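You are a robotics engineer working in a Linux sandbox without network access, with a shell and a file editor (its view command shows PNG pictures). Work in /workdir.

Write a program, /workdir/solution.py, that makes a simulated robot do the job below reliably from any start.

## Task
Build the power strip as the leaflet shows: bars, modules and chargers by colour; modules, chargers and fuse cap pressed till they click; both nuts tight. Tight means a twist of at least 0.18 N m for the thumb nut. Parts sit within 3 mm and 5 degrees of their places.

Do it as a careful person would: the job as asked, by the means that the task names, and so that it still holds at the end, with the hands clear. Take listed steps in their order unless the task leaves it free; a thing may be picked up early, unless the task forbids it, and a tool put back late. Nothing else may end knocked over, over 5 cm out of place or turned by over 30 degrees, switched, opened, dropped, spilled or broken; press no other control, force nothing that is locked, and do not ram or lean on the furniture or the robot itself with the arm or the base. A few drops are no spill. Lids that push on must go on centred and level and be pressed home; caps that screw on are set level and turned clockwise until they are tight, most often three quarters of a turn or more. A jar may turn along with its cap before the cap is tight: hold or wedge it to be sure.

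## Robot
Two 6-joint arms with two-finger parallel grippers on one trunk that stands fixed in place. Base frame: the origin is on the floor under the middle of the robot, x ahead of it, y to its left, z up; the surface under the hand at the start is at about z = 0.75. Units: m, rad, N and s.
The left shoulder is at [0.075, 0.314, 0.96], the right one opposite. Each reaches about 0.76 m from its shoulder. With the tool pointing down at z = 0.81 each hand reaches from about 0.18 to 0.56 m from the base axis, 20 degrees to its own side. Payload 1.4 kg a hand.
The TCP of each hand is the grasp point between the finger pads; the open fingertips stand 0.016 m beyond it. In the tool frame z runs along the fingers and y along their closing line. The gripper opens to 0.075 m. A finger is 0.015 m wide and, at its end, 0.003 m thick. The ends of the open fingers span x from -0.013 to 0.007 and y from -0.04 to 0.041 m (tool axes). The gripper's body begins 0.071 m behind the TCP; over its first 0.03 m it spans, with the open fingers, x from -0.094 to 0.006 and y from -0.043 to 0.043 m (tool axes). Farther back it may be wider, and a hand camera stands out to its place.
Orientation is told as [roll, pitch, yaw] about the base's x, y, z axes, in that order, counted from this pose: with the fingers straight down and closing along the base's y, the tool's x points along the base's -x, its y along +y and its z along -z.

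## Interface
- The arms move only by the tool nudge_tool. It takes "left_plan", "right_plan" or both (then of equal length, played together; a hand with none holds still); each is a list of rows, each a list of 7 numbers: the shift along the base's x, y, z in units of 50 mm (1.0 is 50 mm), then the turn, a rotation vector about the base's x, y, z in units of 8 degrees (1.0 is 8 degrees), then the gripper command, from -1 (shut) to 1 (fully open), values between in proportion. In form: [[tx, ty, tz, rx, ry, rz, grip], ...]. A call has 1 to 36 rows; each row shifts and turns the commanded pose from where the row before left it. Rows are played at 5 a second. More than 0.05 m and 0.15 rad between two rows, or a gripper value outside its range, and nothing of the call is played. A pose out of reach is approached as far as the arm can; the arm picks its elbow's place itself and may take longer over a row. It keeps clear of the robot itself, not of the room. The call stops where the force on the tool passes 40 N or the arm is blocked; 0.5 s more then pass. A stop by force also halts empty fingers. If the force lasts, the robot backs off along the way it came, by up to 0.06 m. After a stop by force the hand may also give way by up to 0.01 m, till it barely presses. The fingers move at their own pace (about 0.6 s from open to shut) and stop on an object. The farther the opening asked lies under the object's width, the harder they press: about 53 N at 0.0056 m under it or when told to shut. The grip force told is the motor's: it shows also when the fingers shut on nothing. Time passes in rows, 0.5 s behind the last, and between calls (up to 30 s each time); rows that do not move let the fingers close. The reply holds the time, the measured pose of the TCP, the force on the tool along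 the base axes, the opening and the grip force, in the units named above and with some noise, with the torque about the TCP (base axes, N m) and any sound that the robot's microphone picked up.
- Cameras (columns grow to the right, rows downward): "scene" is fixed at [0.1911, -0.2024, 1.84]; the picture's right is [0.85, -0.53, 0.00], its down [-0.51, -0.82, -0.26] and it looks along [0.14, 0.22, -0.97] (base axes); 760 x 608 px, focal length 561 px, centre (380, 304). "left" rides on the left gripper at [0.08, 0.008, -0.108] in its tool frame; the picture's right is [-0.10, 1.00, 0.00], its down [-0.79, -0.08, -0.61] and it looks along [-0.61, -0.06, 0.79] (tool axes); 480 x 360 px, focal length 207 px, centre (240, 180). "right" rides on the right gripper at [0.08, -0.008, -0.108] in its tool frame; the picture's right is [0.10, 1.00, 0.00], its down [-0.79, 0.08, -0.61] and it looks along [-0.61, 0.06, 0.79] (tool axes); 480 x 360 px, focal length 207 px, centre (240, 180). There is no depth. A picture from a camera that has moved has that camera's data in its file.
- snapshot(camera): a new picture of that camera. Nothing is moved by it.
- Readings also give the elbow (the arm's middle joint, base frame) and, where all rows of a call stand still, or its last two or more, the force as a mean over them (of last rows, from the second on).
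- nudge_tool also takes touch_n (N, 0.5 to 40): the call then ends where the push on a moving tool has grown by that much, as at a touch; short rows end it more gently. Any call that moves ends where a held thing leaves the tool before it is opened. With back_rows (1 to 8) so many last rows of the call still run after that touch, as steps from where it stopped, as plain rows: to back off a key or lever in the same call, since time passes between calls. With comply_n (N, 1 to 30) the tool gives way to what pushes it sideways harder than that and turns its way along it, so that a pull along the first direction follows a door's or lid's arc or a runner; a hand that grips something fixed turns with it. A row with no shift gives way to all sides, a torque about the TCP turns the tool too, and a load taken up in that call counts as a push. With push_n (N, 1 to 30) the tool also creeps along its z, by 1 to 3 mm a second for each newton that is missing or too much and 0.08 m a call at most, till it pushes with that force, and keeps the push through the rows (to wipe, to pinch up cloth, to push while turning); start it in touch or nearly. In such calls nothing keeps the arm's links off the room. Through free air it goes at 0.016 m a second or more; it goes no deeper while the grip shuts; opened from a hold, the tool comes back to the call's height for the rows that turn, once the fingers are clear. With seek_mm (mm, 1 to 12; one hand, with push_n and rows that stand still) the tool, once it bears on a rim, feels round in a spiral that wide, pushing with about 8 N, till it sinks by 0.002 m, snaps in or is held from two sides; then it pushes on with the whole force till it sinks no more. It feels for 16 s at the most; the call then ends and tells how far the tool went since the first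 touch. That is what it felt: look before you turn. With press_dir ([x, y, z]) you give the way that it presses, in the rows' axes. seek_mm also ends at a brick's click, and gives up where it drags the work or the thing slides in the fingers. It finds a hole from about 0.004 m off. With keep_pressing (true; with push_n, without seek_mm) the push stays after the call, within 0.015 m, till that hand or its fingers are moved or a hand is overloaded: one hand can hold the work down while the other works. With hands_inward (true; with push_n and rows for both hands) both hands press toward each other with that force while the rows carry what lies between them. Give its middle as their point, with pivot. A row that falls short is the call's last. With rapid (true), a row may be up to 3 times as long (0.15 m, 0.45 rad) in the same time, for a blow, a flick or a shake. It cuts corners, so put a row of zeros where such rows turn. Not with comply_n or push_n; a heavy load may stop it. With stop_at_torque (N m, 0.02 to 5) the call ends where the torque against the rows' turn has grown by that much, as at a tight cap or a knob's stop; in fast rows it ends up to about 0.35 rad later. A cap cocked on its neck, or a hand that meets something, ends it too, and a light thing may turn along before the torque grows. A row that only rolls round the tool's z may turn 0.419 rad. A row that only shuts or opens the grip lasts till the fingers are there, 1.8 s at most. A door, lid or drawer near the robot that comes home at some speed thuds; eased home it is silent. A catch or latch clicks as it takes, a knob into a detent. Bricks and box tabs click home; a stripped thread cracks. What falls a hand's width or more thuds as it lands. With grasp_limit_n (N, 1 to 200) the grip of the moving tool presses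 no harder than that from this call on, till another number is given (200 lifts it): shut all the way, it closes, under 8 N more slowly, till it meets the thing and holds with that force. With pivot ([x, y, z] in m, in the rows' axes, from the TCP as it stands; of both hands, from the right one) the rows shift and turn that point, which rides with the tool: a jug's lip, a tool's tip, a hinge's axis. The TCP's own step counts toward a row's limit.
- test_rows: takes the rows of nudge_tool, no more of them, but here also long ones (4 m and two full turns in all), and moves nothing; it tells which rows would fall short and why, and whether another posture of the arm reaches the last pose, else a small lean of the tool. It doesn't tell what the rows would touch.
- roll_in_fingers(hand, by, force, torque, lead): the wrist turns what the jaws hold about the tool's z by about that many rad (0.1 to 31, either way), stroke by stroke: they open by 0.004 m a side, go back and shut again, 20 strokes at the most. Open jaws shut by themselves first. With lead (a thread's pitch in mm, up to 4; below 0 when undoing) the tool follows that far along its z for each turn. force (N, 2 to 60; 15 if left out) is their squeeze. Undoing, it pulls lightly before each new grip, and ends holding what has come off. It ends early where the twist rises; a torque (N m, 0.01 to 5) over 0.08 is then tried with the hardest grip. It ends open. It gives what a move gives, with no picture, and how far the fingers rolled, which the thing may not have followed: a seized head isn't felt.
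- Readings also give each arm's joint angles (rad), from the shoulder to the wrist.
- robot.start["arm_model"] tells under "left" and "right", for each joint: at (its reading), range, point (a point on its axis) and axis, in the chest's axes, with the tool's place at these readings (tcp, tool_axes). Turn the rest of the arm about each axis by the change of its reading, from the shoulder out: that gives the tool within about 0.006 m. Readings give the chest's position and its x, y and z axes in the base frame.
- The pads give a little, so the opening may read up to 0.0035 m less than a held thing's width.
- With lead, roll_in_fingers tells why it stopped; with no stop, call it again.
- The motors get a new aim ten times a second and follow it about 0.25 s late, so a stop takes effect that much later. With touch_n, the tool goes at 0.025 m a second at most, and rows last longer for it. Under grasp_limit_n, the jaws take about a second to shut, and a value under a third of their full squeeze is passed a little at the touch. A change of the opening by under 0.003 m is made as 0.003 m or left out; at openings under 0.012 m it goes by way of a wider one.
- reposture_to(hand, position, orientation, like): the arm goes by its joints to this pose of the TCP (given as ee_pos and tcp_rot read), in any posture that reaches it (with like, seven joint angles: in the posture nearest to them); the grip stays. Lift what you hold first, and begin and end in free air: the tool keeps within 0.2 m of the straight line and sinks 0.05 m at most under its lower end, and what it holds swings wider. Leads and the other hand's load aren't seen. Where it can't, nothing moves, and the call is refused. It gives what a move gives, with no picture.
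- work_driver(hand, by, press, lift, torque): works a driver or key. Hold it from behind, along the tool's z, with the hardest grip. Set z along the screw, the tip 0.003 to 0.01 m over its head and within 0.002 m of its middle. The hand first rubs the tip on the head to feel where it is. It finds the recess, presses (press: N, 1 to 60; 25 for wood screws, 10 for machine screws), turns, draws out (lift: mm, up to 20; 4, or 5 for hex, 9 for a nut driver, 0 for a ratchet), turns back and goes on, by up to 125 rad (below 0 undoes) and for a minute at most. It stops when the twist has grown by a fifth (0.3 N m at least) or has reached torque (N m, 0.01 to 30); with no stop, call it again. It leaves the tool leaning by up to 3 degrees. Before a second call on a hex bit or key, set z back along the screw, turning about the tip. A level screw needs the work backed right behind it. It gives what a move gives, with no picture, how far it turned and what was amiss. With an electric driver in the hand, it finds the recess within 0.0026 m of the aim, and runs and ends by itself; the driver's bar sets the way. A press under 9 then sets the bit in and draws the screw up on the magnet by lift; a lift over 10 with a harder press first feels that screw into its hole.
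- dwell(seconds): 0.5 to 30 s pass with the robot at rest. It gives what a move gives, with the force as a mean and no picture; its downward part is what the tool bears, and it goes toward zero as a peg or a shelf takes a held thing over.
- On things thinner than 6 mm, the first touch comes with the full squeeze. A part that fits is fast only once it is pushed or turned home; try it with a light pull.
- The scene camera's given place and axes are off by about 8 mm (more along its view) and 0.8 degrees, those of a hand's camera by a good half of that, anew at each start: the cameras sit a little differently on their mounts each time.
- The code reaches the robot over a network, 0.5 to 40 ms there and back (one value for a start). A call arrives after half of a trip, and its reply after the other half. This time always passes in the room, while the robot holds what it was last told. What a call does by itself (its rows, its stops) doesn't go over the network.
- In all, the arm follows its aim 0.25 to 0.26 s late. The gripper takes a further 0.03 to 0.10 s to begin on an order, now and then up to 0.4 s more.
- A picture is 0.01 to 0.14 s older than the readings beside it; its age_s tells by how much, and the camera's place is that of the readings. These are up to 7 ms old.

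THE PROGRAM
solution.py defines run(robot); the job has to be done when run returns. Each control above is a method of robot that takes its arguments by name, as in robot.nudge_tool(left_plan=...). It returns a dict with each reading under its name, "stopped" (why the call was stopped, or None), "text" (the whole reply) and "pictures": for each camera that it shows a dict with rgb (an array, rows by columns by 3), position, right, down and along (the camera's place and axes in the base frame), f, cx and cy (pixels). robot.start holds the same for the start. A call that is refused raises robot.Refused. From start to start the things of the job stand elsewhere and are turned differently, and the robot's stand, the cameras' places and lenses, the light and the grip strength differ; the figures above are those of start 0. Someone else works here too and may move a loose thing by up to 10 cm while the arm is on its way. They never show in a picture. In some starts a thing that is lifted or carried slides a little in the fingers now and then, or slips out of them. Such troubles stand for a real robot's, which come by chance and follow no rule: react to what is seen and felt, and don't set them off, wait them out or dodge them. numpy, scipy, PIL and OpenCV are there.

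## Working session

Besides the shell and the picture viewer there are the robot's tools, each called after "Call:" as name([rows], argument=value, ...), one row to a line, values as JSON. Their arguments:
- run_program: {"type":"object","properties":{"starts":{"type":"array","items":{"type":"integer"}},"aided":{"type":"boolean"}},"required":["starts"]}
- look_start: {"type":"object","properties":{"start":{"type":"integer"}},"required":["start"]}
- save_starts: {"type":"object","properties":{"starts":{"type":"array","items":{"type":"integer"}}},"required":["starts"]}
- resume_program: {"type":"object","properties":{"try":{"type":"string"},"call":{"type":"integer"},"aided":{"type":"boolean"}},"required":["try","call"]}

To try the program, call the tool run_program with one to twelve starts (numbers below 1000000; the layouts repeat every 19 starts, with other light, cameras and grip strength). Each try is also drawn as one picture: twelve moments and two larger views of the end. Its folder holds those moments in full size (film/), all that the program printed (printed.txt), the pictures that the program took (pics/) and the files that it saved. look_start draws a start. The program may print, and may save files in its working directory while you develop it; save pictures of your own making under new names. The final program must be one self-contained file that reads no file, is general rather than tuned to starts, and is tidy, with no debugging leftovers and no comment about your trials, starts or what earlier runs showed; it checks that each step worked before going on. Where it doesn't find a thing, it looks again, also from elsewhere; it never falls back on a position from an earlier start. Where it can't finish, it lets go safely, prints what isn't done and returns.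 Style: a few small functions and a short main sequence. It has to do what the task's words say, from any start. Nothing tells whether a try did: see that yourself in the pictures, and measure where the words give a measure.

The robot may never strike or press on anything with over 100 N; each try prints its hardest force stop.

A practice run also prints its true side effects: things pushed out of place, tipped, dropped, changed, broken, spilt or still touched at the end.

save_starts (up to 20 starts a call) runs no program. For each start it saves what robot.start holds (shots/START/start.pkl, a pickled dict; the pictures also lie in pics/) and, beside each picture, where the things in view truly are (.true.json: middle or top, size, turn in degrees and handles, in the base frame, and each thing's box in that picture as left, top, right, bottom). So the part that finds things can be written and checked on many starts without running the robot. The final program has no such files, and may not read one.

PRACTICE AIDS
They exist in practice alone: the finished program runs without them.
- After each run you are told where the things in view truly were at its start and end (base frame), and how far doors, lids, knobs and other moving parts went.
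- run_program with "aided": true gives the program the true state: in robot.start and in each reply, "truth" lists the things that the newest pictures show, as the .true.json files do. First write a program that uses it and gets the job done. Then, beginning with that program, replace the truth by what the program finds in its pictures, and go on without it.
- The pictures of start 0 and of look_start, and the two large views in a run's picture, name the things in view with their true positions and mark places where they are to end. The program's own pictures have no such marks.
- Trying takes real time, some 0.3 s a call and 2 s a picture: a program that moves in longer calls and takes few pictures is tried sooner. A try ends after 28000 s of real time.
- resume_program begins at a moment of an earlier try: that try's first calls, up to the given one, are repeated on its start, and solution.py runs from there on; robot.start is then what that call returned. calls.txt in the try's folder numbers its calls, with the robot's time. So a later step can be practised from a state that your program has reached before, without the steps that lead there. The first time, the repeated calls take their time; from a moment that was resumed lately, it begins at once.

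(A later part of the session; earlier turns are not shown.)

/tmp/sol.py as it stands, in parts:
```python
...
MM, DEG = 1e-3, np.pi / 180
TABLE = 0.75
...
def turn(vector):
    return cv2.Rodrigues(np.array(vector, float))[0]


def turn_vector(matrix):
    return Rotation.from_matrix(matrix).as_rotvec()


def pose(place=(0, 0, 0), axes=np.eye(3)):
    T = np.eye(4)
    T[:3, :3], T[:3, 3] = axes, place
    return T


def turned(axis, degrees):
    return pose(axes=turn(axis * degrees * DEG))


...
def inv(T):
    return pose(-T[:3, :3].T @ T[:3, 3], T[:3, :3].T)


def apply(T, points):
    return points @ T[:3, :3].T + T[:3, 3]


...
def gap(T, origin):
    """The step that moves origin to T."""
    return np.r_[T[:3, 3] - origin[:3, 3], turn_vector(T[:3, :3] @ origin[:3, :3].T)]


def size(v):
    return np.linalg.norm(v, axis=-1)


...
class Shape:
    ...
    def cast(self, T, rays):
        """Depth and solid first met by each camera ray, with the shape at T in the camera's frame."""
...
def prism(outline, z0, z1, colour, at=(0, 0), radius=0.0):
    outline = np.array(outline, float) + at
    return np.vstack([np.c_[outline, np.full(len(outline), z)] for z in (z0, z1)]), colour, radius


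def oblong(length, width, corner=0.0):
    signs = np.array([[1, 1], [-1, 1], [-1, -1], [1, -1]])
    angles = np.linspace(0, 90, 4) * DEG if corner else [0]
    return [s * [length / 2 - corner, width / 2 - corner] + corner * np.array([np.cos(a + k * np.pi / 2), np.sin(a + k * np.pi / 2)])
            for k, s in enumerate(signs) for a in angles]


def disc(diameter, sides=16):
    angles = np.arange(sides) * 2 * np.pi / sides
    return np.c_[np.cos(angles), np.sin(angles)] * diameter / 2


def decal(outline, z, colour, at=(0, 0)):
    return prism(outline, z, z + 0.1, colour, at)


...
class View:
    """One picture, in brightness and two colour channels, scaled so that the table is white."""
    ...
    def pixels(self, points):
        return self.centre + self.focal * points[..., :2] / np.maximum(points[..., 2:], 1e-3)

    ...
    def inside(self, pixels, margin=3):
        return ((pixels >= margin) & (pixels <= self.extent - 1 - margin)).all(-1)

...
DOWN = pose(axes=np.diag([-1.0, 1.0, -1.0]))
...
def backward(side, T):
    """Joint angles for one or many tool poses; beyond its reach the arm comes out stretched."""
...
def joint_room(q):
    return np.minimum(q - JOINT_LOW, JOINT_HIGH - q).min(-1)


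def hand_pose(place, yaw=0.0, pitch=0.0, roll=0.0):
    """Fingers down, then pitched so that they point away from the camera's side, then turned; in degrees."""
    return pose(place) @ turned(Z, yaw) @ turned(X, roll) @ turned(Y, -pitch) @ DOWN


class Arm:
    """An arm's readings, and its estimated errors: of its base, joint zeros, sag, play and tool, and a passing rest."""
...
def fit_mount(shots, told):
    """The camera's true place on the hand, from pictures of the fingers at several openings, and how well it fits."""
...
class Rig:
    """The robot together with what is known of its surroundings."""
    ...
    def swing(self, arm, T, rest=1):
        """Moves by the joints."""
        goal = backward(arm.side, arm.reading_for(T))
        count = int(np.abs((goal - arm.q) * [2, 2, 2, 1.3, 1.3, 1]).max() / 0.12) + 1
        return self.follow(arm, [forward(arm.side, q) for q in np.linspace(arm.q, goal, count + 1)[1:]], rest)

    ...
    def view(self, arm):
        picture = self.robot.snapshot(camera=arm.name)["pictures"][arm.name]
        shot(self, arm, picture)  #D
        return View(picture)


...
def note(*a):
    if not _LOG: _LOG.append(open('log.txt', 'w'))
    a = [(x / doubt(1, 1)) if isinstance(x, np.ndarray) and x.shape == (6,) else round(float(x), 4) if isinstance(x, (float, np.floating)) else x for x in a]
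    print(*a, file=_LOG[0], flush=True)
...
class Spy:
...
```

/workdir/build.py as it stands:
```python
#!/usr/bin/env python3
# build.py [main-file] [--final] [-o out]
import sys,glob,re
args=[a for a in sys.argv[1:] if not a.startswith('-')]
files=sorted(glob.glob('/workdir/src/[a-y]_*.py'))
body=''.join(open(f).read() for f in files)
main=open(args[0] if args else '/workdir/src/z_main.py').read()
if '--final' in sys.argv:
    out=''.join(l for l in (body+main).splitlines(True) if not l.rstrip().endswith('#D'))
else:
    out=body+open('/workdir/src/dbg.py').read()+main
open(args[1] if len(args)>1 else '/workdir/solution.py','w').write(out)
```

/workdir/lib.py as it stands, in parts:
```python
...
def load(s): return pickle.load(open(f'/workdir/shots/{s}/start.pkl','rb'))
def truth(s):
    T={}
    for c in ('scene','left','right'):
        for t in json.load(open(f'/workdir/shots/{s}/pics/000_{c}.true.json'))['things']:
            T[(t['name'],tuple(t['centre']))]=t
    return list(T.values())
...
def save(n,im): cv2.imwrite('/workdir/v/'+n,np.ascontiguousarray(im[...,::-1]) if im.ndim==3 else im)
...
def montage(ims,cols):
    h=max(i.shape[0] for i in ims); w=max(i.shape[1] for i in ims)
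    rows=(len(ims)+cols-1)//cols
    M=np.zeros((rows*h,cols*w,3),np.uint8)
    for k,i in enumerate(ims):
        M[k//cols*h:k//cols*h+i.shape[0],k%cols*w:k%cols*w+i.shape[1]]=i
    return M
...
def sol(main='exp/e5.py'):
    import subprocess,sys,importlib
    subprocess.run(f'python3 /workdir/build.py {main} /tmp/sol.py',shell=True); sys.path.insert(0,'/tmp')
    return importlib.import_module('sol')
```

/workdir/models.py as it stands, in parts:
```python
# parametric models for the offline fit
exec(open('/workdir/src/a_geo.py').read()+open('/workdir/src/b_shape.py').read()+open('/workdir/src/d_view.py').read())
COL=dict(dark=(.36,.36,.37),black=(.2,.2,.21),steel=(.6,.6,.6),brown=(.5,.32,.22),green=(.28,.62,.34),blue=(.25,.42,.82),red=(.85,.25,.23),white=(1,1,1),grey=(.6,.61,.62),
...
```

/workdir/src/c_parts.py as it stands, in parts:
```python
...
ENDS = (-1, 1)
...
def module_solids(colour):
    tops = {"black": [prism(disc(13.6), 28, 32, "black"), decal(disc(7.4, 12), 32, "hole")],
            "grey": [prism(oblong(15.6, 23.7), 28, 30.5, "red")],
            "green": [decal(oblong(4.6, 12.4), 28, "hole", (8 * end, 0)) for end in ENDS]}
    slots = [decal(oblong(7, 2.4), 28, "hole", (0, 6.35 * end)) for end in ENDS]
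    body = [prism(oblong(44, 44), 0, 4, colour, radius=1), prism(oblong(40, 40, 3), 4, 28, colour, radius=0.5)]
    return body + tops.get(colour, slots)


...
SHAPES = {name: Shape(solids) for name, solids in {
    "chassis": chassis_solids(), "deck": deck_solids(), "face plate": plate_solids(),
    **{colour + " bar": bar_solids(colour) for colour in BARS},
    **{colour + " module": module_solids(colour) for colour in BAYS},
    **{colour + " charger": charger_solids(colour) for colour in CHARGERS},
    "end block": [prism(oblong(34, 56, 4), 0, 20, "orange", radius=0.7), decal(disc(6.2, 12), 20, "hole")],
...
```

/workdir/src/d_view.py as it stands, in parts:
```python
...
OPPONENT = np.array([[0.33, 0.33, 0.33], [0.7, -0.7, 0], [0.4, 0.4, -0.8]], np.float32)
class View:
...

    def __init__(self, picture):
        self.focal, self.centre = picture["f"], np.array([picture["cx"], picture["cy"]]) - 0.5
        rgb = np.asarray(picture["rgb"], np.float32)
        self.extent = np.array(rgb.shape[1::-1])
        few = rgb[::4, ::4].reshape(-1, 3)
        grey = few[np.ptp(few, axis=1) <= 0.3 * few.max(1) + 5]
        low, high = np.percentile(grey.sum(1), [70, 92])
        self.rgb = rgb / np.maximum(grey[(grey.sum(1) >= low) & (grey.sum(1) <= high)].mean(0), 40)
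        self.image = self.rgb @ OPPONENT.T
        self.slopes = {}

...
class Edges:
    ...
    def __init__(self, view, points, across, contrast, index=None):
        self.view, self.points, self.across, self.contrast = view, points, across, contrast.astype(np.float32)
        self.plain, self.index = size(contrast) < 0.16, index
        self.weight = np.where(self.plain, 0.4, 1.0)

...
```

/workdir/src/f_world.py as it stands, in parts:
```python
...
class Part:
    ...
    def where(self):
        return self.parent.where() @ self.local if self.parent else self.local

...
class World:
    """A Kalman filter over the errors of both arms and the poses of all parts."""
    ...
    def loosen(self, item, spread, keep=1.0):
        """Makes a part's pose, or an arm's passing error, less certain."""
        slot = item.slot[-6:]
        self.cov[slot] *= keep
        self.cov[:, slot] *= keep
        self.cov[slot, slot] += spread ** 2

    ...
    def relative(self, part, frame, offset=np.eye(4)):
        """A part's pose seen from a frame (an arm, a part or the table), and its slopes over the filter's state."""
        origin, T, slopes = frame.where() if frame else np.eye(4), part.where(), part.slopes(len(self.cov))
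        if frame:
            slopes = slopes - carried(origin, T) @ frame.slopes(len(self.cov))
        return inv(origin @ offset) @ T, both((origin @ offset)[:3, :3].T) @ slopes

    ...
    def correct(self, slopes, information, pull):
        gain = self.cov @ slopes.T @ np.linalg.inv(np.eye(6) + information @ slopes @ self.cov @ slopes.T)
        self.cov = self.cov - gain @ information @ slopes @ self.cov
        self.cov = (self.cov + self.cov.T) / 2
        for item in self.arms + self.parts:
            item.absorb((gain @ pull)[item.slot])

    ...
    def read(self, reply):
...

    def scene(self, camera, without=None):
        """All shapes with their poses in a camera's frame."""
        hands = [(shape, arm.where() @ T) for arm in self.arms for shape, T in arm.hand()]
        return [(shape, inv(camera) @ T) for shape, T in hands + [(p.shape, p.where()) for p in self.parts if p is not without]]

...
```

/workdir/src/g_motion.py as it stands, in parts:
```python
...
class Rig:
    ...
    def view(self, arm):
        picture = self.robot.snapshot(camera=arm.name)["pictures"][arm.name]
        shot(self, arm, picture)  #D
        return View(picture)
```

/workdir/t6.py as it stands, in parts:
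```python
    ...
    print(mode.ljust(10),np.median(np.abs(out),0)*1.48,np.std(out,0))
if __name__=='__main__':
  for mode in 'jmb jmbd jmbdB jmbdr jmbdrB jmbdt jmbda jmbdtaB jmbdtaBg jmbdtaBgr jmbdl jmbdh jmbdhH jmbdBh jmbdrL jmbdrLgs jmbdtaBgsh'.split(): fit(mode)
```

View /workdir/v/a.png

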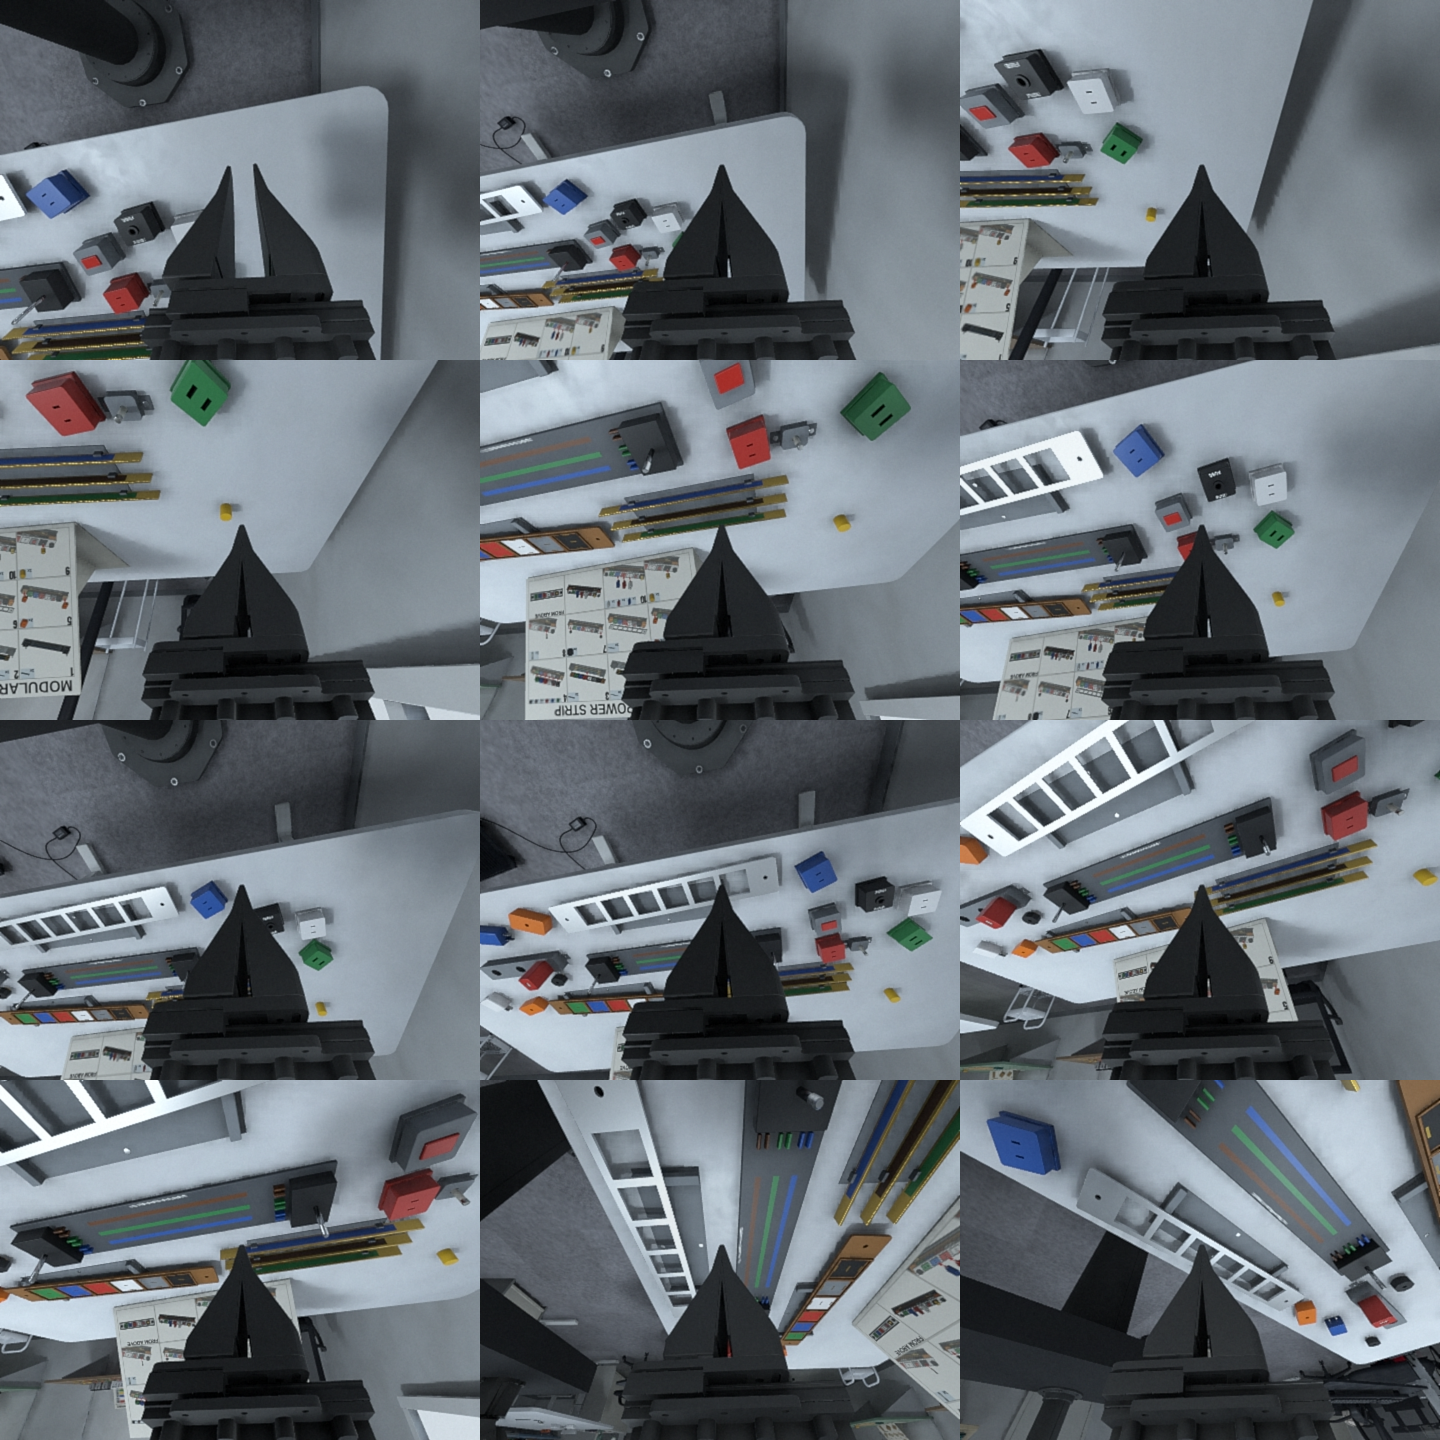

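```bash
cd /workdir && cat > exp/e5.py <<'E'
def run(robot):
    robot=Spy(robot); rig=Rig(robot)
    c=np.array(robot.start['truth'][0]['centre'])
    for arm in rig.arms:
        rig.swing(arm,hand_pose([.26,arm.side*.48,.95],arm.side*20))
    for arm in rig.arms:
        s=arm.side
        shots=[]
        for k,(x,y,z,yaw,pitch) in enumerate(((.29,.46,.93,0,-6),(.43,.46,.93,10,6),(.55,.42,.93,10,20),(.53,.22,.93,0,14),(.41,.29,.93,0,0),(.29,.26,.93,0,-6),(.32,.08,.94,0,-4),(.46,.08,.94,-10,10))):
            T=hand_pose([x,s*y,z],s*yaw,pitch)
            arm.opening=(.075,.055,.035,.015)[k%4]
            rig.swing(arm,T,rest=2); shots.append((rig.view(arm),arm.width))
        t=time.time(); M,share=fit_mount(shots,arm.mount); note('mount',gap(M,arm.mount),share,time.time()-t)
        for x,y,z,yaw,pitch in ((-.03,.10,.88,-80,10),(-.05,.02,.90,-130,5),(-.03,.12,.88,45,5)):
            T=hand_pose([min(c[0]+x,.47),np.clip(c[1]*s+y,.06,1)*s,z],s*yaw,pitch)
            if joint_room(backward(s,T))>0:
                rig.swing(arm,T,rest=2); rig.view(arm)
        rig.swing(arm,hand_pose([.26,arm.side*.48,.95],arm.side*20))
E
python3 build.py exp/e5.py
```

```text
(no output)
```

Call:
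run_program(starts=[24,25,27,28,29,30,33,36,37], aided=true)

```text
start 24: the program ran to its end; ended at 80 s after 48 calls; force stops 0; side effects: none; picture: runs/008_start24/film.png
truly, at the start (base frame, m): strip chassis middle [0.538, -0.079, 0.784], turned -87.0 degrees; brown bus bar middle [0.646, 0.112, 0.761], turned -87.0 degrees; green bus bar middle [0.679, 0.114, 0.761], turned -87.0 degrees; blue bus bar middle [0.613, 0.11, 0.761], turned -87.0 degrees; module deck middle [0.673, -0.248, 0.766], turned -88.0 degrees; face plate middle [0.423, -0.085, 0.764], turned -87.0 degrees; end block middle [0.402, -0.357, 0.76], turned -92.0 degrees; end block middle [0.398, -0.433, 0.76], turned 42.0 degrees; fuse module middle [0.496, 0.29, 0.766], turned -111.0 degrees; lamp module middle [0.473, 0.183, 0.765], turned -71.0 degrees; white socket module middle [0.397, 0.284, 0.764], turned 43.0 degrees; red socket module middle [0.547, 0.161, 0.764], turned 5.0 degrees; blue socket module middle [0.397, 0.194, 0.764], turned -111.0 degrees; usb module middle [0.4, 0.362, 0.764], turned -99.0 degrees; thumb nut middle [0.663, -0.521, 0.758], turned 106.0 degrees; thumb nut middle [0.438, -0.555, 0.758], turned 76.0 degrees
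truly, at the end (base frame, m): strip chassis middle [0.538, -0.079, 0.784], turned -87.0 degrees; brown bus bar middle [0.646, 0.112, 0.761], turned -87.0 degrees; green bus bar middle [0.679, 0.114, 0.761], turned -87.0 degrees; blue bus bar middle [0.613, 0.11, 0.761], turned -87.0 degrees; module deck middle [0.673, -0.248, 0.766], turned -88.0 degrees; face plate middle [0.423, -0.085, 0.764], turned -87.0 degrees; end block middle [0.402, -0.357, 0.76], turned -92.0 degrees; end block middle [0.398, -0.433, 0.76], turned 42.0 degrees; cartridge fuse middle [0.548, 0.257, 0.769], turned -87.0 degrees; fuse module middle [0.496, 0.29, 0.766], turned -111.0 degrees; lamp module middle [0.473, 0.183, 0.765], turned -71.0 degrees; white socket module middle [0.397, 0.284, 0.764], turned 43.0 degrees; red socket module middle [0.547, 0.161, 0.764], turned 5.0 degrees; blue socket module middle [0.397, 0.194, 0.764], turned -111.0 degrees; usb module middle [0.4, 0.362, 0.764], turned -99.0 degrees; thumb nut middle [0.663, -0.521, 0.758], turned 106.0 degrees

start 25: the program ran to its end; ended at 81 s after 48 calls; force stops 0; side effects: none; picture: runs/008_start25/film.png
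truly, at the start (base frame, m): strip chassis middle [0.438, 0.021, 0.784], turned -87.0 degrees; brown bus bar middle [0.546, 0.212, 0.761], turned -87.0 degrees; green bus bar middle [0.606, 0.211, 0.759], turned -89.0 degrees; blue bus bar middle [0.513, 0.21, 0.761], turned -87.0 degrees; module deck middle [0.557, -0.144, 0.766], turned -83.0 degrees; face plate middle [0.323, 0.015, 0.764], turned -87.0 degrees; end block middle [0.451, -0.485, 0.76], turned -149.0 degrees; end block middle [0.305, -0.223, 0.76], turned -1.0 degrees; fuse module middle [0.356, 0.341, 0.766], turned -71.0 degrees; lamp module middle [0.388, 0.265, 0.765], turned -84.0 degrees; white socket module middle [0.336, 0.429, 0.764], turned -20.0 degrees; red socket module middle [0.452, 0.285, 0.764], turned -81.0 degrees; blue socket module middle [0.289, 0.273, 0.764], turned -93.0 degrees; usb module middle [0.308, 0.506, 0.764], turned 92.0 degrees; thumb nut middle [0.529, -0.38, 0.758], turned 32.0 degrees; thumb nut middle [0.31, -0.304, 0.758], turned -26.0 degrees
truly, at the end (base frame, m): strip chassis middle [0.438, 0.021, 0.784], turned -87.0 degrees; brown bus bar middle [0.546, 0.212, 0.761], turned -87.0 degrees; green bus bar middle [0.606, 0.211, 0.759], turned -89.0 degrees; blue bus bar middle [0.513, 0.21, 0.761], turned -87.0 degrees; module deck middle [0.557, -0.144, 0.766], turned -83.0 degrees; face plate middle [0.323, 0.015, 0.764], turned -87.0 degrees; end block middle [0.451, -0.485, 0.76], turned -149.0 degrees; end block middle [0.305, -0.223, 0.76], turned -1.0 degrees; cartridge fuse middle [0.448, 0.357, 0.769], turned -87.0 degrees; fuse module middle [0.356, 0.341, 0.766], turned -71.0 degrees; lamp module middle [0.388, 0.265, 0.765], turned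 -84.0 degrees; white socket module middle [0.336, 0.429, 0.764], turned -20.0 degrees; red socket module middle [0.452, 0.285, 0.764], turned -81.0 degrees; blue socket module middle [0.289, 0.273, 0.764], turned -93.0 degrees; usb module middle [0.308, 0.506, 0.764], turned 92.0 degrees; thumb nut middle [0.529, -0.38, 0.758], turned 32.0 degrees

start 27: the program ran to its end; ended at 80 s after 48 calls; force stops 0; side effects: none; picture: runs/008_start27/film.png
truly, at the start (base frame, m): strip chassis middle [0.427, -0.088, 0.784], turned -88.0 degrees; brown bus bar middle [0.546, 0.112, 0.761], turned -87.0 degrees; green bus bar middle [0.579, 0.114, 0.761], turned -87.0 degrees; blue bus bar middle [0.513, 0.11, 0.761], turned -87.0 degrees; module deck middle [0.567, -0.282, 0.766], turned -87.0 degrees; face plate middle [0.33, -0.116, 0.764], turned -87.0 degrees; end block middle [0.341, -0.373, 0.76], turned -89.0 degrees; end block middle [0.342, -0.489, 0.76], turned 102.0 degrees; fuse module middle [0.464, 0.335, 0.766], turned -10.0 degrees; lamp module middle [0.371, 0.169, 0.765], turned -89.0 degrees; white socket module middle [0.312, 0.247, 0.764], turned -11.0 degrees; red socket module middle [0.436, 0.19, 0.764], turned -90.0 degrees; blue socket module middle [0.308, 0.12, 0.764], turned -93.0 degrees; usb module middle [0.263, 0.359, 0.764], turned -96.0 degrees; thumb nut middle [0.659, -0.349, 0.758], turned -83.0 degrees; thumb nut middle [0.499, -0.553, 0.758], turned -93.0 degrees
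truly, at the end (base frame, m): strip chassis middle [0.427, -0.088, 0.784], turned -88.0 degrees; brown bus bar middle [0.546, 0.112, 0.761], turned -87.0 degrees; green bus bar middle [0.579, 0.114, 0.761], turned -87.0 degrees; blue bus bar middle [0.513, 0.11, 0.761], turned -87.0 degrees; module deck middle [0.567, -0.282, 0.766], turned -87.0 degrees; face plate middle [0.33, -0.116, 0.764], turned -87.0 degrees; end block middle [0.341, -0.373, 0.76], turned -89.0 degrees; end block middle [0.342, -0.489, 0.76], turned 102.0 degrees; cartridge fuse middle [0.448, 0.257, 0.769], turned -87.0 degrees; fuse module middle [0.464, 0.335, 0.766], turned -10.0 degrees; lamp module middle [0.371, 0.169, 0.765], turned -89.0 degrees; white socket module middle [0.312, 0.247, 0.764], turned -11.0 degrees; red socket module middle [0.436, 0.19, 0.764], turned -90.0 degrees; blue socket module middle [0.308, 0.12, 0.764], turned -93.0 degrees; usb module middle [0.263, 0.359, 0.764], turned -96.0 degrees; thumb nut middle [0.659, -0.349, 0.758], turned -83.0 degrees

start 28: the program ran to its end; ended at 81 s after 48 calls; force stops 0; side effects: none; picture: runs/008_start28/film.png
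truly, at the start (base frame, m): strip chassis middle [0.476, 0.035, 0.784], turned -87.0 degrees; brown bus bar middle [0.596, 0.212, 0.761], turned -87.0 degrees; green bus bar middle [0.636, 0.21, 0.761], turned -87.0 degrees; blue bus bar middle [0.563, 0.21, 0.761], turned -87.0 degrees; module deck middle [0.624, -0.187, 0.766], turned -91.0 degrees; face plate middle [0.373, 0.015, 0.764], turned -87.0 degrees; end block middle [0.377, -0.221, 0.76], turned -59.0 degrees; end block middle [0.372, -0.405, 0.76], turned -64.0 degrees; cartridge fuse middle [0.498, 0.357, 0.769], turned -87.0 degrees; fuse module middle [0.387, 0.356, 0.766], turned -93.0 degrees; lamp module middle [0.425, 0.292, 0.765], turned -88.0 degrees; white socket module middle [0.442, 0.433, 0.764], turned 121.0 degrees; red socket module middle [0.505, 0.311, 0.765], turned 74.0 degrees; blue socket module middle [0.355, 0.273, 0.764], turned -95.0 degrees; usb module middle [0.573, 0.496, 0.764], turned 81.0 degrees; thumb nut middle [0.542, -0.282, 0.758], turned 87.0 degrees
truly, at the end (base frame, m): strip chassis middle [0.476, 0.035, 0.784], turned -87.0 degrees; brown bus bar middle [0.596, 0.212, 0.761], turned -87.0 degrees; green bus bar middle [0.636, 0.21, 0.761], turned -87.0 degrees; blue bus bar middle [0.563, 0.21, 0.761], turned -87.0 degrees; module deck middle [0.624, -0.187, 0.766], turned -91.0 degrees; face plate middle [0.373, 0.015, 0.764], turned -87.0 degrees; end block middle [0.377, -0.221, 0.76], turned -59.0 degrees; end block middle [0.372, -0.405, 0.76], turned -64.0 degrees; cartridge fuse middle [0.498, 0.357, 0.769], turned -87.0 degrees; fuse module middle [0.387, 0.356, 0.766], turned -93.0 degrees; lamp module middle [0.425, 0.292, 0.765],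 turned -88.0 degrees; white socket module middle [0.442, 0.433, 0.764], turned 121.0 degrees; red socket module middle [0.505, 0.311, 0.765], turned 74.0 degrees; blue socket module middle [0.355, 0.273, 0.764], turned -95.0 degrees; usb module middle [0.573, 0.496, 0.764], turned 81.0 degrees; thumb nut middle [0.542, -0.282, 0.758], turned 87.0 degrees

start 29: the program ran to its end; ended at 79 s after 48 calls; force stops 0; side effects: none; picture: runs/008_start29/film.png
truly, at the start (base frame, m): strip chassis middle [0.488, 0.121, 0.784], turned -87.0 degrees; brown bus bar middle [0.596, 0.312, 0.761], turned -87.0 degrees; green bus bar middle [0.678, 0.267, 0.759], turned -99.0 degrees; blue bus bar middle [0.563, 0.31, 0.761], turned -87.0 degrees; module deck middle [0.622, -0.085, 0.766], turned -90.0 degrees; face plate middle [0.372, 0.109, 0.764], turned -86.0 degrees; end block middle [0.389, -0.133, 0.76], turned -92.0 degrees; end block middle [0.39, -0.351, 0.76], turned -104.0 degrees; fuse module middle [0.435, 0.49, 0.766], turned -44.0 degrees; lamp module middle [0.412, 0.399, 0.765], turned -67.0 degrees; white socket module middle [0.337, 0.458, 0.764], turned -25.0 degrees; red socket module middle [0.51, 0.398, 0.764], turned 1.0 degrees; blue socket module middle [0.341, 0.384, 0.764], turned -90.0 degrees; usb module middle [0.331, 0.593, 0.764], turned -124.0 degrees; thumb nut middle [0.463, -0.107, 0.758], turned -19.0 degrees; thumb nut middle [0.337, -0.23, 0.758], turned -62.0 degrees
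truly, at the end (base frame, m): strip chassis middle [0.488, 0.121, 0.784], turned -87.0 degrees; brown bus bar middle [0.596, 0.312, 0.761], turned -87.0 degrees; green bus bar middle [0.678, 0.267, 0.759], turned -99.0 degrees; blue bus bar middle [0.563, 0.31, 0.761], turned -87.0 degrees; module deck middle [0.622, -0.085, 0.766], turned -90.0 degrees; face plate middle [0.372, 0.109, 0.764], turned -86.0 degrees; end block middle [0.389, -0.133, 0.76], turned -92.0 degrees; end block middle [0.39, -0.351, 0.76], turned -104.0 degrees; cartridge fuse middle [0.498, 0.457, 0.769], turned -87.0 degrees; fuse module middle [0.435, 0.49, 0.766], turned -44.0 degrees; lamp module middle [0.412, 0.399, 0.765], turned -67.0 degrees; white socket module middle [0.337, 0.458, 0.764], turned -25.0 degrees; red socket module middle [0.51, 0.398, 0.764], turned 1.0 degrees; blue socket module middle [0.341, 0.384, 0.764], turned -90.0 degrees; usb module middle [0.331, 0.593, 0.764], turned -124.0 degrees; thumb nut middle [0.463, -0.107, 0.758], turned -19.0 degrees

start 30: the program ran to its end; ended at 80 s after 48 calls; force stops 0; side effects: none; picture: runs/008_start30/film.png
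truly, at the start (base frame, m): strip chassis middle [0.488, -0.029, 0.784], turned -87.0 degrees; brown bus bar middle [0.68, 0.112, 0.759], turned -88.0 degrees; green bus bar middle [0.629, 0.165, 0.761], turned -80.0 degrees; blue bus bar middle [0.563, 0.16, 0.761], turned -87.0 degrees; module deck middle [0.616, -0.274, 0.766], turned -84.0 degrees; face plate middle [0.347, -0.028, 0.764], turned -84.0 degrees; end block middle [0.368, -0.294, 0.76], turned -134.0 degrees; end block middle [0.424, -0.548, 0.76], turned -125.0 degrees; cartridge fuse middle [0.498, 0.307, 0.769], turned -87.0 degrees; fuse module middle [0.436, 0.329, 0.766], turned -80.0 degrees; lamp module middle [0.403, 0.233, 0.765], turned -87.0 degrees; white socket module middle [0.337, 0.323, 0.764], turned -88.0 degrees; red socket module middle [0.487, 0.21, 0.764], turned -87.0 degrees; blue socket module middle [0.34, 0.212, 0.764], turned -82.0 degrees; usb module middle [0.503, 0.438, 0.764], turned -11.0 degrees; thumb nut middle [0.526, -0.317, 0.758], turned -160.0 degrees
truly, at the end (base frame, m): strip chassis middle [0.488, -0.029, 0.784], turned -87.0 degrees; brown bus bar middle [0.68, 0.112, 0.759], turned -88.0 degrees; green bus bar middle [0.629, 0.165, 0.761], turned -80.0 degrees; blue bus bar middle [0.563, 0.16, 0.761], turned -87.0 degrees; module deck middle [0.616, -0.274, 0.766], turned -84.0 degrees; face plate middle [0.347, -0.028, 0.764], turned -84.0 degrees; end block middle [0.368, -0.294, 0.76], turned -134.0 degrees; end block middle [0.424, -0.548, 0.76], turned -125.0 degrees; cartridge fuse middle [0.498, 0.307, 0.769], turned -87.0 degrees; fuse module middle [0.436, 0.329, 0.766], turned -80.0 degrees; lamp module middle [0.403, 0.233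, 0.765], turned -87.0 degrees; white socket module middle [0.337, 0.323, 0.764], turned -88.0 degrees; red socket module middle [0.487, 0.21, 0.764], turned -87.0 degrees; blue socket module middle [0.34, 0.212, 0.764], turned -82.0 degrees; usb module middle [0.503, 0.438, 0.764], turned -11.0 degrees; thumb nut middle [0.526, -0.317, 0.758], turned -160.0 degrees

start 33: the program ran to its end; ended at 81 s after 48 calls; force stops 0; side effects: none; picture: runs/008_start33/film.png
truly, at the start (base frame, m): strip chassis middle [0.438, -0.079, 0.784], turned -87.0 degrees; brown bus bar middle [0.546, 0.112, 0.761], turned -87.0 degrees; green bus bar middle [0.6, 0.087, 0.76], turned -95.0 degrees; blue bus bar middle [0.513, 0.11, 0.761], turned -87.0 degrees; module deck middle [0.582, -0.284, 0.766], turned -89.0 degrees; face plate middle [0.309, -0.13, 0.764], turned -86.0 degrees; end block middle [0.333, -0.42, 0.76], turned -42.0 degrees; end block middle [0.325, -0.551, 0.76], turned 32.0 degrees; fuse module middle [0.306, 0.227, 0.766], turned -67.0 degrees; lamp module middle [0.385, 0.21, 0.765], turned -106.0 degrees; white socket module middle [0.292, 0.324, 0.764], turned 56.0 degrees; red socket module middle [0.452, 0.178, 0.764], turned 2.0 degrees; blue socket module middle [0.299, 0.116, 0.764], turned -112.0 degrees; usb module middle [0.42, 0.343, 0.764], turned -43.0 degrees; thumb nut middle [0.516, -0.558, 0.758], turned -10.0 degrees; thumb nut middle [0.426, -0.548, 0.758], turned -3.0 degrees
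truly, at the end (base frame, m): strip chassis middle [0.438, -0.079, 0.784], turned -87.0 degrees; brown bus bar middle [0.546, 0.112, 0.761], turned -87.0 degrees; green bus bar middle [0.6, 0.087, 0.76], turned -95.0 degrees; blue bus bar middle [0.513, 0.11, 0.761], turned -87.0 degrees; module deck middle [0.582, -0.284, 0.766], turned -89.0 degrees; face plate middle [0.309, -0.13, 0.764], turned -86.0 degrees; end block middle [0.333, -0.42, 0.76], turned -42.0 degrees; end block middle [0.325, -0.551, 0.76], turned 32.0 degrees; cartridge fuse middle [0.448, 0.257, 0.769], turned -87.0 degrees; fuse module middle [0.306, 0.227, 0.766], turned -67.0 degrees; lamp module middle [0.385, 0.21, 0.765], turned -106.0 degrees; white socket module middle [0.292, 0.324, 0.764], turned 56.0 degrees; red socket module middle [0.452, 0.178, 0.764], turned 2.0 degrees; blue socket module middle [0.299, 0.116, 0.764], turned -112.0 degrees; usb module middle [0.42, 0.343, 0.764], turned -43.0 degrees; thumb nut middle [0.516, -0.558, 0.758], turned -10.0 degrees

start 36: the program ran to its end; ended at 84 s after 48 calls; force stops 0; side effects: none; picture: runs/008_start36/film.png
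truly, at the start (base frame, m): strip chassis middle [0.388, -0.079, 0.784], turned -87.0 degrees; brown bus bar middle [0.496, 0.112, 0.761], turned -87.0 degrees; green bus bar middle [0.559, 0.079, 0.759], turned -94.0 degrees; blue bus bar middle [0.463, 0.11, 0.761], turned -87.0 degrees; module deck middle [0.516, -0.287, 0.766], turned -87.0 degrees; face plate middle [0.249, -0.086, 0.764], turned -84.0 degrees; end block middle [0.28, -0.406, 0.76], turned 104.0 degrees; end block middle [0.276, -0.544, 0.76], turned -1.0 degrees; cartridge fuse middle [0.398, 0.257, 0.769], turned -87.0 degrees; fuse module middle [0.44, 0.312, 0.766], turned 102.0 degrees; lamp module middle [0.328, 0.181, 0.765], turned -77.0 degrees; white socket module middle [0.224, 0.311, 0.764], turned 91.0 degrees; red socket module middle [0.395, 0.176, 0.764], turned -84.0 degrees; blue socket module middle [0.254, 0.187, 0.764], turned -97.0 degrees; usb module middle [0.25, 0.382, 0.764], turned 140.0 degrees; thumb nut middle [0.719, -0.216, 0.758], turned 177.0 degrees
truly, at the end (base frame, m): strip chassis middle [0.388, -0.079, 0.784], turned -87.0 degrees; brown bus bar middle [0.496, 0.112, 0.761], turned -87.0 degrees; green bus bar middle [0.559, 0.079, 0.759], turned -94.0 degrees; blue bus bar middle [0.463, 0.11, 0.761], turned -87.0 degrees; module deck middle [0.516, -0.287, 0.766], turned -87.0 degrees; face plate middle [0.249, -0.086, 0.764], turned -84.0 degrees; end block middle [0.28, -0.406, 0.76], turned 104.0 degrees; end block middle [0.276, -0.544, 0.76], turned -1.0 degrees; cartridge fuse middle [0.398, 0.257, 0.769], turned -87.0 degrees; fuse module middle [0.44, 0.312, 0.766], turned 102.0 degrees; lamp module middle [0.328, 0.181, 0.765],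 turned -77.0 degrees; white socket module middle [0.224, 0.311, 0.764], turned 91.0 degrees; red socket module middle [0.395, 0.176, 0.764], turned -84.0 degrees; blue socket module middle [0.254, 0.187, 0.764], turned -97.0 degrees; usb module middle [0.25, 0.382, 0.764], turned 140.0 degrees; thumb nut middle [0.719, -0.216, 0.758], turned 177.0 degrees

start 37: the program ran to its end; ended at 84 s after 48 calls; force stops 0; side effects: none; picture: runs/008_start37/film.png
truly, at the start (base frame, m): strip chassis middle [0.538, -0.029, 0.784], turned -87.0 degrees; brown bus bar middle [0.646, 0.162, 0.761], turned -87.0 degrees; green bus bar middle [0.711, 0.187, 0.759], turned -82.0 degrees; blue bus bar middle [0.613, 0.16, 0.761], turned -87.0 degrees; module deck middle [0.665, -0.227, 0.766], turned -93.0 degrees; face plate middle [0.414, -0.07, 0.764], turned -86.0 degrees; end block middle [0.399, -0.334, 0.76], turned -16.0 degrees; end block middle [0.407, -0.458, 0.76], turned 21.0 degrees; fuse module middle [0.51, 0.358, 0.766], turned -109.0 degrees; lamp module middle [0.401, 0.243, 0.765], turned -86.0 degrees; white socket module middle [0.372, 0.32, 0.764], turned 121.0 degrees; red socket module middle [0.537, 0.217, 0.764], turned -2.0 degrees; blue socket module middle [0.377, 0.168, 0.764], turned -150.0 degrees; usb module middle [0.518, 0.463, 0.764], turned -156.0 degrees; thumb nut middle [0.574, -0.327, 0.758], turned -77.0 degrees; thumb nut middle [0.49, -0.253, 0.758], turned -94.0 degrees
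truly, at the end (base frame, m): strip chassis middle [0.538, -0.029, 0.784], turned -87.0 degrees; brown bus bar middle [0.646, 0.162, 0.761], turned -87.0 degrees; green bus bar middle [0.711, 0.187, 0.759], turned -82.0 degrees; blue bus bar middle [0.613, 0.16, 0.761], turned -87.0 degrees; module deck middle [0.665, -0.227, 0.766], turned -93.0 degrees; face plate middle [0.414, -0.07, 0.764], turned -86.0 degrees; end block middle [0.399, -0.334, 0.76], turned -16.0 degrees; end block middle [0.407, -0.458, 0.76], turned 21.0 degrees; fuse module middle [0.51, 0.358, 0.766], turned -109.0 degrees; lamp module middle [0.401, 0.243, 0.765], turned -86.0 degrees; white socket module middle [0.372, 0.32, 0.764], turned 121.0 degrees; red socket module middle [0.537, 0.217, 0.764], turned -2.0 degrees; blue socket module middle [0.377, 0.168, 0.764], turned -150.0 degrees; usb module middle [0.518, 0.463, 0.764], turned -156.0 degrees; thumb nut middle [0.574, -0.327, 0.758], turned -77.0 degrees; thumb nut middle [0.49, -0.253, 0.758], turned -94.0 degrees
```

```bash
cd /workdir && cat > t10.py <<'E'
from lib import *
import sys
S=sol(); globals().update({k:v for k,v in vars(S).items() if not k.startswith('__') and k not in('shot',)})
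cams,objs,P=pickle.load(open('ba.pkl','rb'))
pics=[d['pic'] for s in (0,3,12) for L in [pickle.load(open(f'runs/004_start{s}/log.pkl','rb'))] for h in ('left','right') for d in L if d.get('cam')==h and 'finger' not in d]
ims=[]
for s in (0,3,12):
  for nm,z in (('fuse module',28),):
    t=[t for t in truth(s) if t['name']==nm][0]
    T=pose([*t['centre'][:2],.75],turn(Z*t['yaw']*DEG))
    xs=np.arange(-30,30,.2); Xg,Yg=np.meshgrid(xs,-xs); Pw=apply(T,np.stack([Xg,Yg,Xg*0+z],-1)*MM)
    L=[]
    for c,p in zip(cams,pics):
        if c['s']!=s: continue
        v=View(p); pc=apply(inv(c['C']),Pw); u=v.pixels(pc).astype(np.float32)
        if v.inside(u).all() and u[...,1].max()<170 and pc[...,2].min()>0: L.append((pc[...,2].mean(),cv2.remap(p['rgb'],u,None,cv2.INTER_CUBIC)))
    L.sort(key=lambda a:a[0]); ims+=[l[1] for l in L[:2]]
save('a.png',montage(ims,3))
E
python3 t10.py; ls v pics runs/003_start0 runs/003_start0/pics | head -60
```

```text
pics:

runs/003_start0:
calls.txt
film
film.png
log.pkl
pics
printed.txt
solution.py

runs/003_start0/pics:
000_left.json
000_left.png
000_right.json
000_right.png
000_scene.json
000_scene.png
006_scene.json
006_scene.png
007_right.json
007_right.png
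009_right.json
009_right.png
011_right.json
011_right.png
014_right.json
014_right.png
016_right.json
016_right.png
018_right.json
018_right.png
022_left.json
022_left.png
024_left.json
024_left.png
027_left.json
027_left.png
029_left.json
029_left.png
031_left.json
031_left.png
034_left.json
034_left.png
036_left.json
036_left.png
038_left.json
038_left.png
041_left.json
041_left.png
042_scene.json
042_scene.png

v:
a.png
b.png
m0.png
m1.png
```

View /workdir/v/a.png

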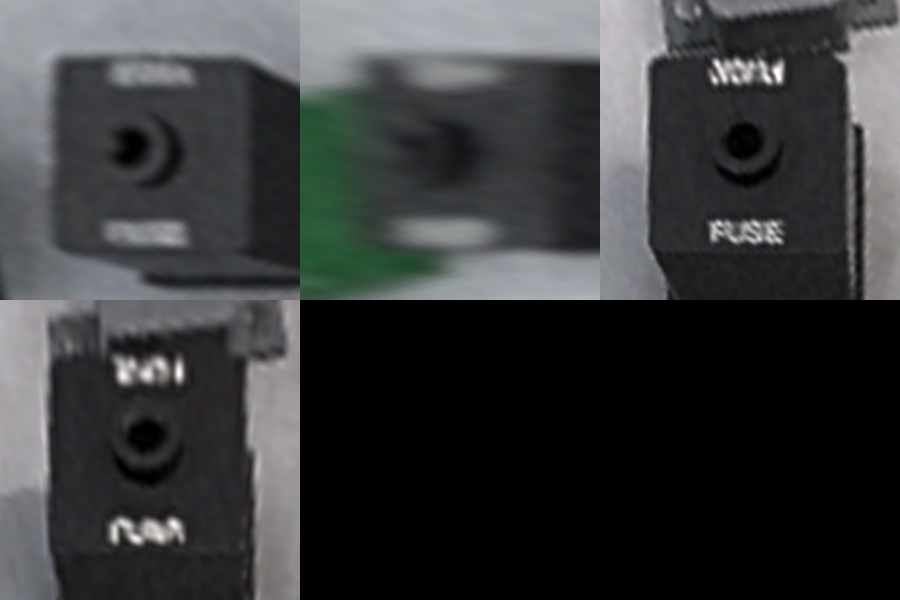

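```bash
cd /workdir && python3 - <<'E'
import re
p='src/c_parts.py'; s=open(p).read()
s=s.replace('''    tops = {"black": [prism(disc(13.6), 28, 32, "black"), decal(disc(7.4, 12), 32, "hole")],''','''    labels = [decal(oblong(15, 4.4), 28, "grey", (0, 16.1 * end)) for end in ENDS]
    tops = {"black": [prism(disc(13.6), 28, 32, "black"), decal(disc(7.4, 12), 32, "hole"), *labels],''')
open(p,'w').write(s)
p='src/f_world.py'; s=open(p).read()
s=s.replace('''    def scene(self, camera''','''    def postures(self):
        return [(arm.reading, arm.q, arm.play, arm.width) for arm in self.arms]

    def recall(self, postures):
        """Sets the arms as they stood at another moment, to use a picture from then."""
        for arm, posture in zip(self.arms, postures):
            arm.reading, arm.q, arm.play, arm.width = posture
            arm.error[-6:] = 0
            self.loosen(arm, Arm.ERRORS[-6:], keep=0)

    def hint(self, arm, part, T, spread):
        """Takes in that a part shows near T as reckoned by this arm."""
        local, slopes = self.relative(part, arm)
        self.correct(slopes, np.diag(spread ** -2), gap(inv(arm.where()) @ T, local) / spread ** 2)

    def scene(self, camera''')
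open(p,'w').write(s)
p='src/g_motion.py'; s=open(p).read()
s=s.replace("return View(picture)","return View(picture, arm, self.world.postures())")
open(p,'w').write(s)
p='src/d_view.py'; s=open(p).read()
s=s.replace('''    def __init__(self, picture):
''','''    def __init__(self, picture, arm=None, postures=None):
        self.arm, self.postures = arm, postures
''')
open(p,'w').write(s)
E
cat > src/h_find.py <<'E'
# ---------------------------------------------------------------- finding things

CELL = 2.5 * MM
GRID = np.stack(np.meshgrid(np.arange(0.08, 0.86, CELL), np.arange(-0.74, 0.78, CELL), indexing="ij"), -1)


def camera_of(world, view):
    world.recall(view.postures)
    return view.arm.where() @ view.arm.mount


def clarity(view, camera, points):
    """Pixels of points in a view, and how well it shows them; nil behind the hand."""
    local = apply(inv(camera), points)
    pixels = view.pixels(local).astype(np.float32)
    tips = view.arm.width / 2 * view.focal / 0.14
    hand = np.abs(np.abs(pixels[..., 0] - view.centre[0]) - tips * pixels[..., 1] / 165) < (pixels[..., 1] - 155) * 0.65
    shown = view.inside(pixels) & (local[..., 2] > 0.03) & (pixels[..., 1] < 275) & ~hand
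    return pixels, shown * ((camera[2, 3] - points[..., 2]) * 0.25 / size(local) ** 2) ** 3


def overview(world, views, height):
    """The views laid onto a level plane; grey where none shows it."""
    points = np.dstack([GRID, np.full(GRID.shape[:2], height)])
    total, weights = np.float32([0.8, 0, 0]) * 1e-3, 1e-3
    for view in views:
        pixels, weight = clarity(view, camera_of(world, view), points)
        total = total + cv2.remap(view.image, pixels, None, cv2.INTER_LINEAR) * weight[..., None]
        weights = weights + weight[..., None]
    return (total / weights).astype(np.float32)


def stamp(shape, rest, height):
    """How a resting shape shows in an overview, with a rim of table, and a weight for each cell as fourth channel."""
    reach = int(size(apply(rest, shape.corners)[:, :2]).max() / CELL) + 6
    cells = np.stack(np.meshgrid(*[np.arange(-reach, reach + 0.1, 0.5) * CELL] * 2, indexing="ij"), -1)
    layers = []
    for slope in disc(1.1, 6):
        eye = pose([*slope, height + 1]) @ DOWN
        rays = apply(inv(eye), np.c_[cells.reshape(-1, 2), np.full(cells[..., 0].size, height)])
        depth, solid = shape.cast(inv(eye) @ rest, rays)
        layers.append(np.c_[np.where(depth[:, None] < 9, shape.colours[solid], 0.8) @ OPPONENT.T, depth < 9])
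    image = cv2.pyrDown(np.mean(layers, 0).reshape(*cells.shape[:2], 4).astype(np.float32))
    image[..., 3] = cv2.dilate(np.float32(image[..., 3] > 0.4), np.ones((7, 7))) * 0.4 + image[..., 3]
    return image


def likely_poses(image, shape, rest, height, count):
    """The poses at which an overview looks most like the resting shape."""
    pattern = stamp(shape, rest, height)
    middle = (len(pattern) - 1) / 2
    symmetric = np.abs(pattern - pattern[::-1, ::-1]).max() < 0.12
    yaws = np.arange(0, 180 if symmetric else 360, np.clip(200 / middle, 2, 15))
    best, best_yaw = np.zeros(image.shape[:2]), np.zeros(image.shape[:2])
    channels = [*cv2.split(image), (image ** 2).sum(2)]
    for yaw in yaws:
        spun = cv2.warpAffine(pattern, cv2.getRotationMatrix2D((middle, middle), yaw, 1), pattern.shape[:2])
        weight = spun[..., 3] / spun[..., 3].sum()
        wanted = spun[..., :3] - np.einsum("ij,ijc->c", weight, spun[..., :3])
        means = [cv2.filter2D(channel, -1, weight) for channel in channels]
        match = sum(cv2.filter2D(channels[k], -1, weight * wanted[..., k]) for k in range(3))
        scatter = np.maximum(means[3] - sum(mean ** 2 for mean in means[:3]), 0)
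        score = 2 * match / (scatter + np.sum(weight[..., None] * wanted ** 2))
        best_yaw[score > best], best = yaw, np.maximum(best, score)
    peaks = np.argwhere((best == cv2.dilate(best, np.ones((9, 9)))) & (best > 0.15))
    peaks = peaks[np.argsort(-best[tuple(peaks.T)])[:count]]
    return [(best[i, j], pose([*GRID[i, j], 0]) @ turned(Z, best_yaw[i, j]) @ rest) for i, j in peaks]


E
cat > t11.py <<'E'
from lib import *
import sys,time
S=sol(); globals().update({k:v for k,v in vars(S).items() if not k.startswith('__') and k not in('shot',)})
def replay(run):
    sh=shots(run); s=int(run.split('start')[1])%19
    w=World(load(s)); views=[]
    for d in sh:
        arm=w.arms[d['arm']=='right']
        views.append(View(d['pic'],arm,[(a['reading'],a['q'],a['play'],a['width']) for a in d['arms']]))
    for k,arm in enumerate(w.arms):
        arm.mount,share=fit_mount([(v,v.postures[k][3]) for v in views if v.arm is arm and v.postures[k][3]>.01],sh[0]['arms'][k]['mount'])
    T={}
    for d in sh:
        for t in d['truth']: T[(t['name'],tuple(np.round(t['centre'],2)))]=t
    return w,views,list(T.values())
def show(im): return (np.clip(im@np.linalg.inv(OPPONENT).T*.85,0,1)*255).astype(np.uint8)[::-1,::-1]
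if __name__=='__main__':
  for run in sys.argv[1:]:
    w,views,tr=replay(run)
    print(run,tr[0]['centre'],tr[0]['yaw'])
    for i,v in enumerate(views):
        if i%11 not in(3,4,6,7): continue
        t=time.time(); im=overview(w,[v],TABLE+.006)
        c=likely_poses(im,SHAPES['chassis'],pose([0,0,TABLE]),TABLE+.006,2)
        print(i,[(round(float(a),2),T[:2,3]*1e3,round(turn_vector(T[:3,:3])[2]/DEG)) for a,T in c],round(time.time()-t,1))
E
python3 t11.py 008_start24
```

```text
008_start24 [0.538, -0.079, 0.784] -87.0
3 [(0.4, array([530., -65.]), -85), (0.34, array([640.,  35.]), 94)] 12.4
4 [(0.45, array([527.5, -60. ]), -85), (0.39, array([ 532.5, -110. ]), -85)] 11.8
6 [(0.45, array([280. , 112.5]), 94), (0.41, array([292.5, -70. ]), -87)] 12.0
7 [(0.73, array([522.5, -57.5]), -87), (0.28, array([ 522.5, -177.5]), -92)] 12.2
14 [(0.38, array([530., -80.]), -85), (0.29, array([ 727.5, -672.5]), -38)] 12.0
15 [(0.48, array([530. , -72.5]), -87), (0.33, array([ 792.5, -412.5]), -115)] 11.6
17 [(0.43, array([287.5, -32.5]), 94), (0.37, array([ 302.5, -197.5]), -85)] 11.5
18 [(0.74, array([532.5, -80. ]), -85), (0.27, array([ 372.5, -420. ]), 26)] 11.6
```

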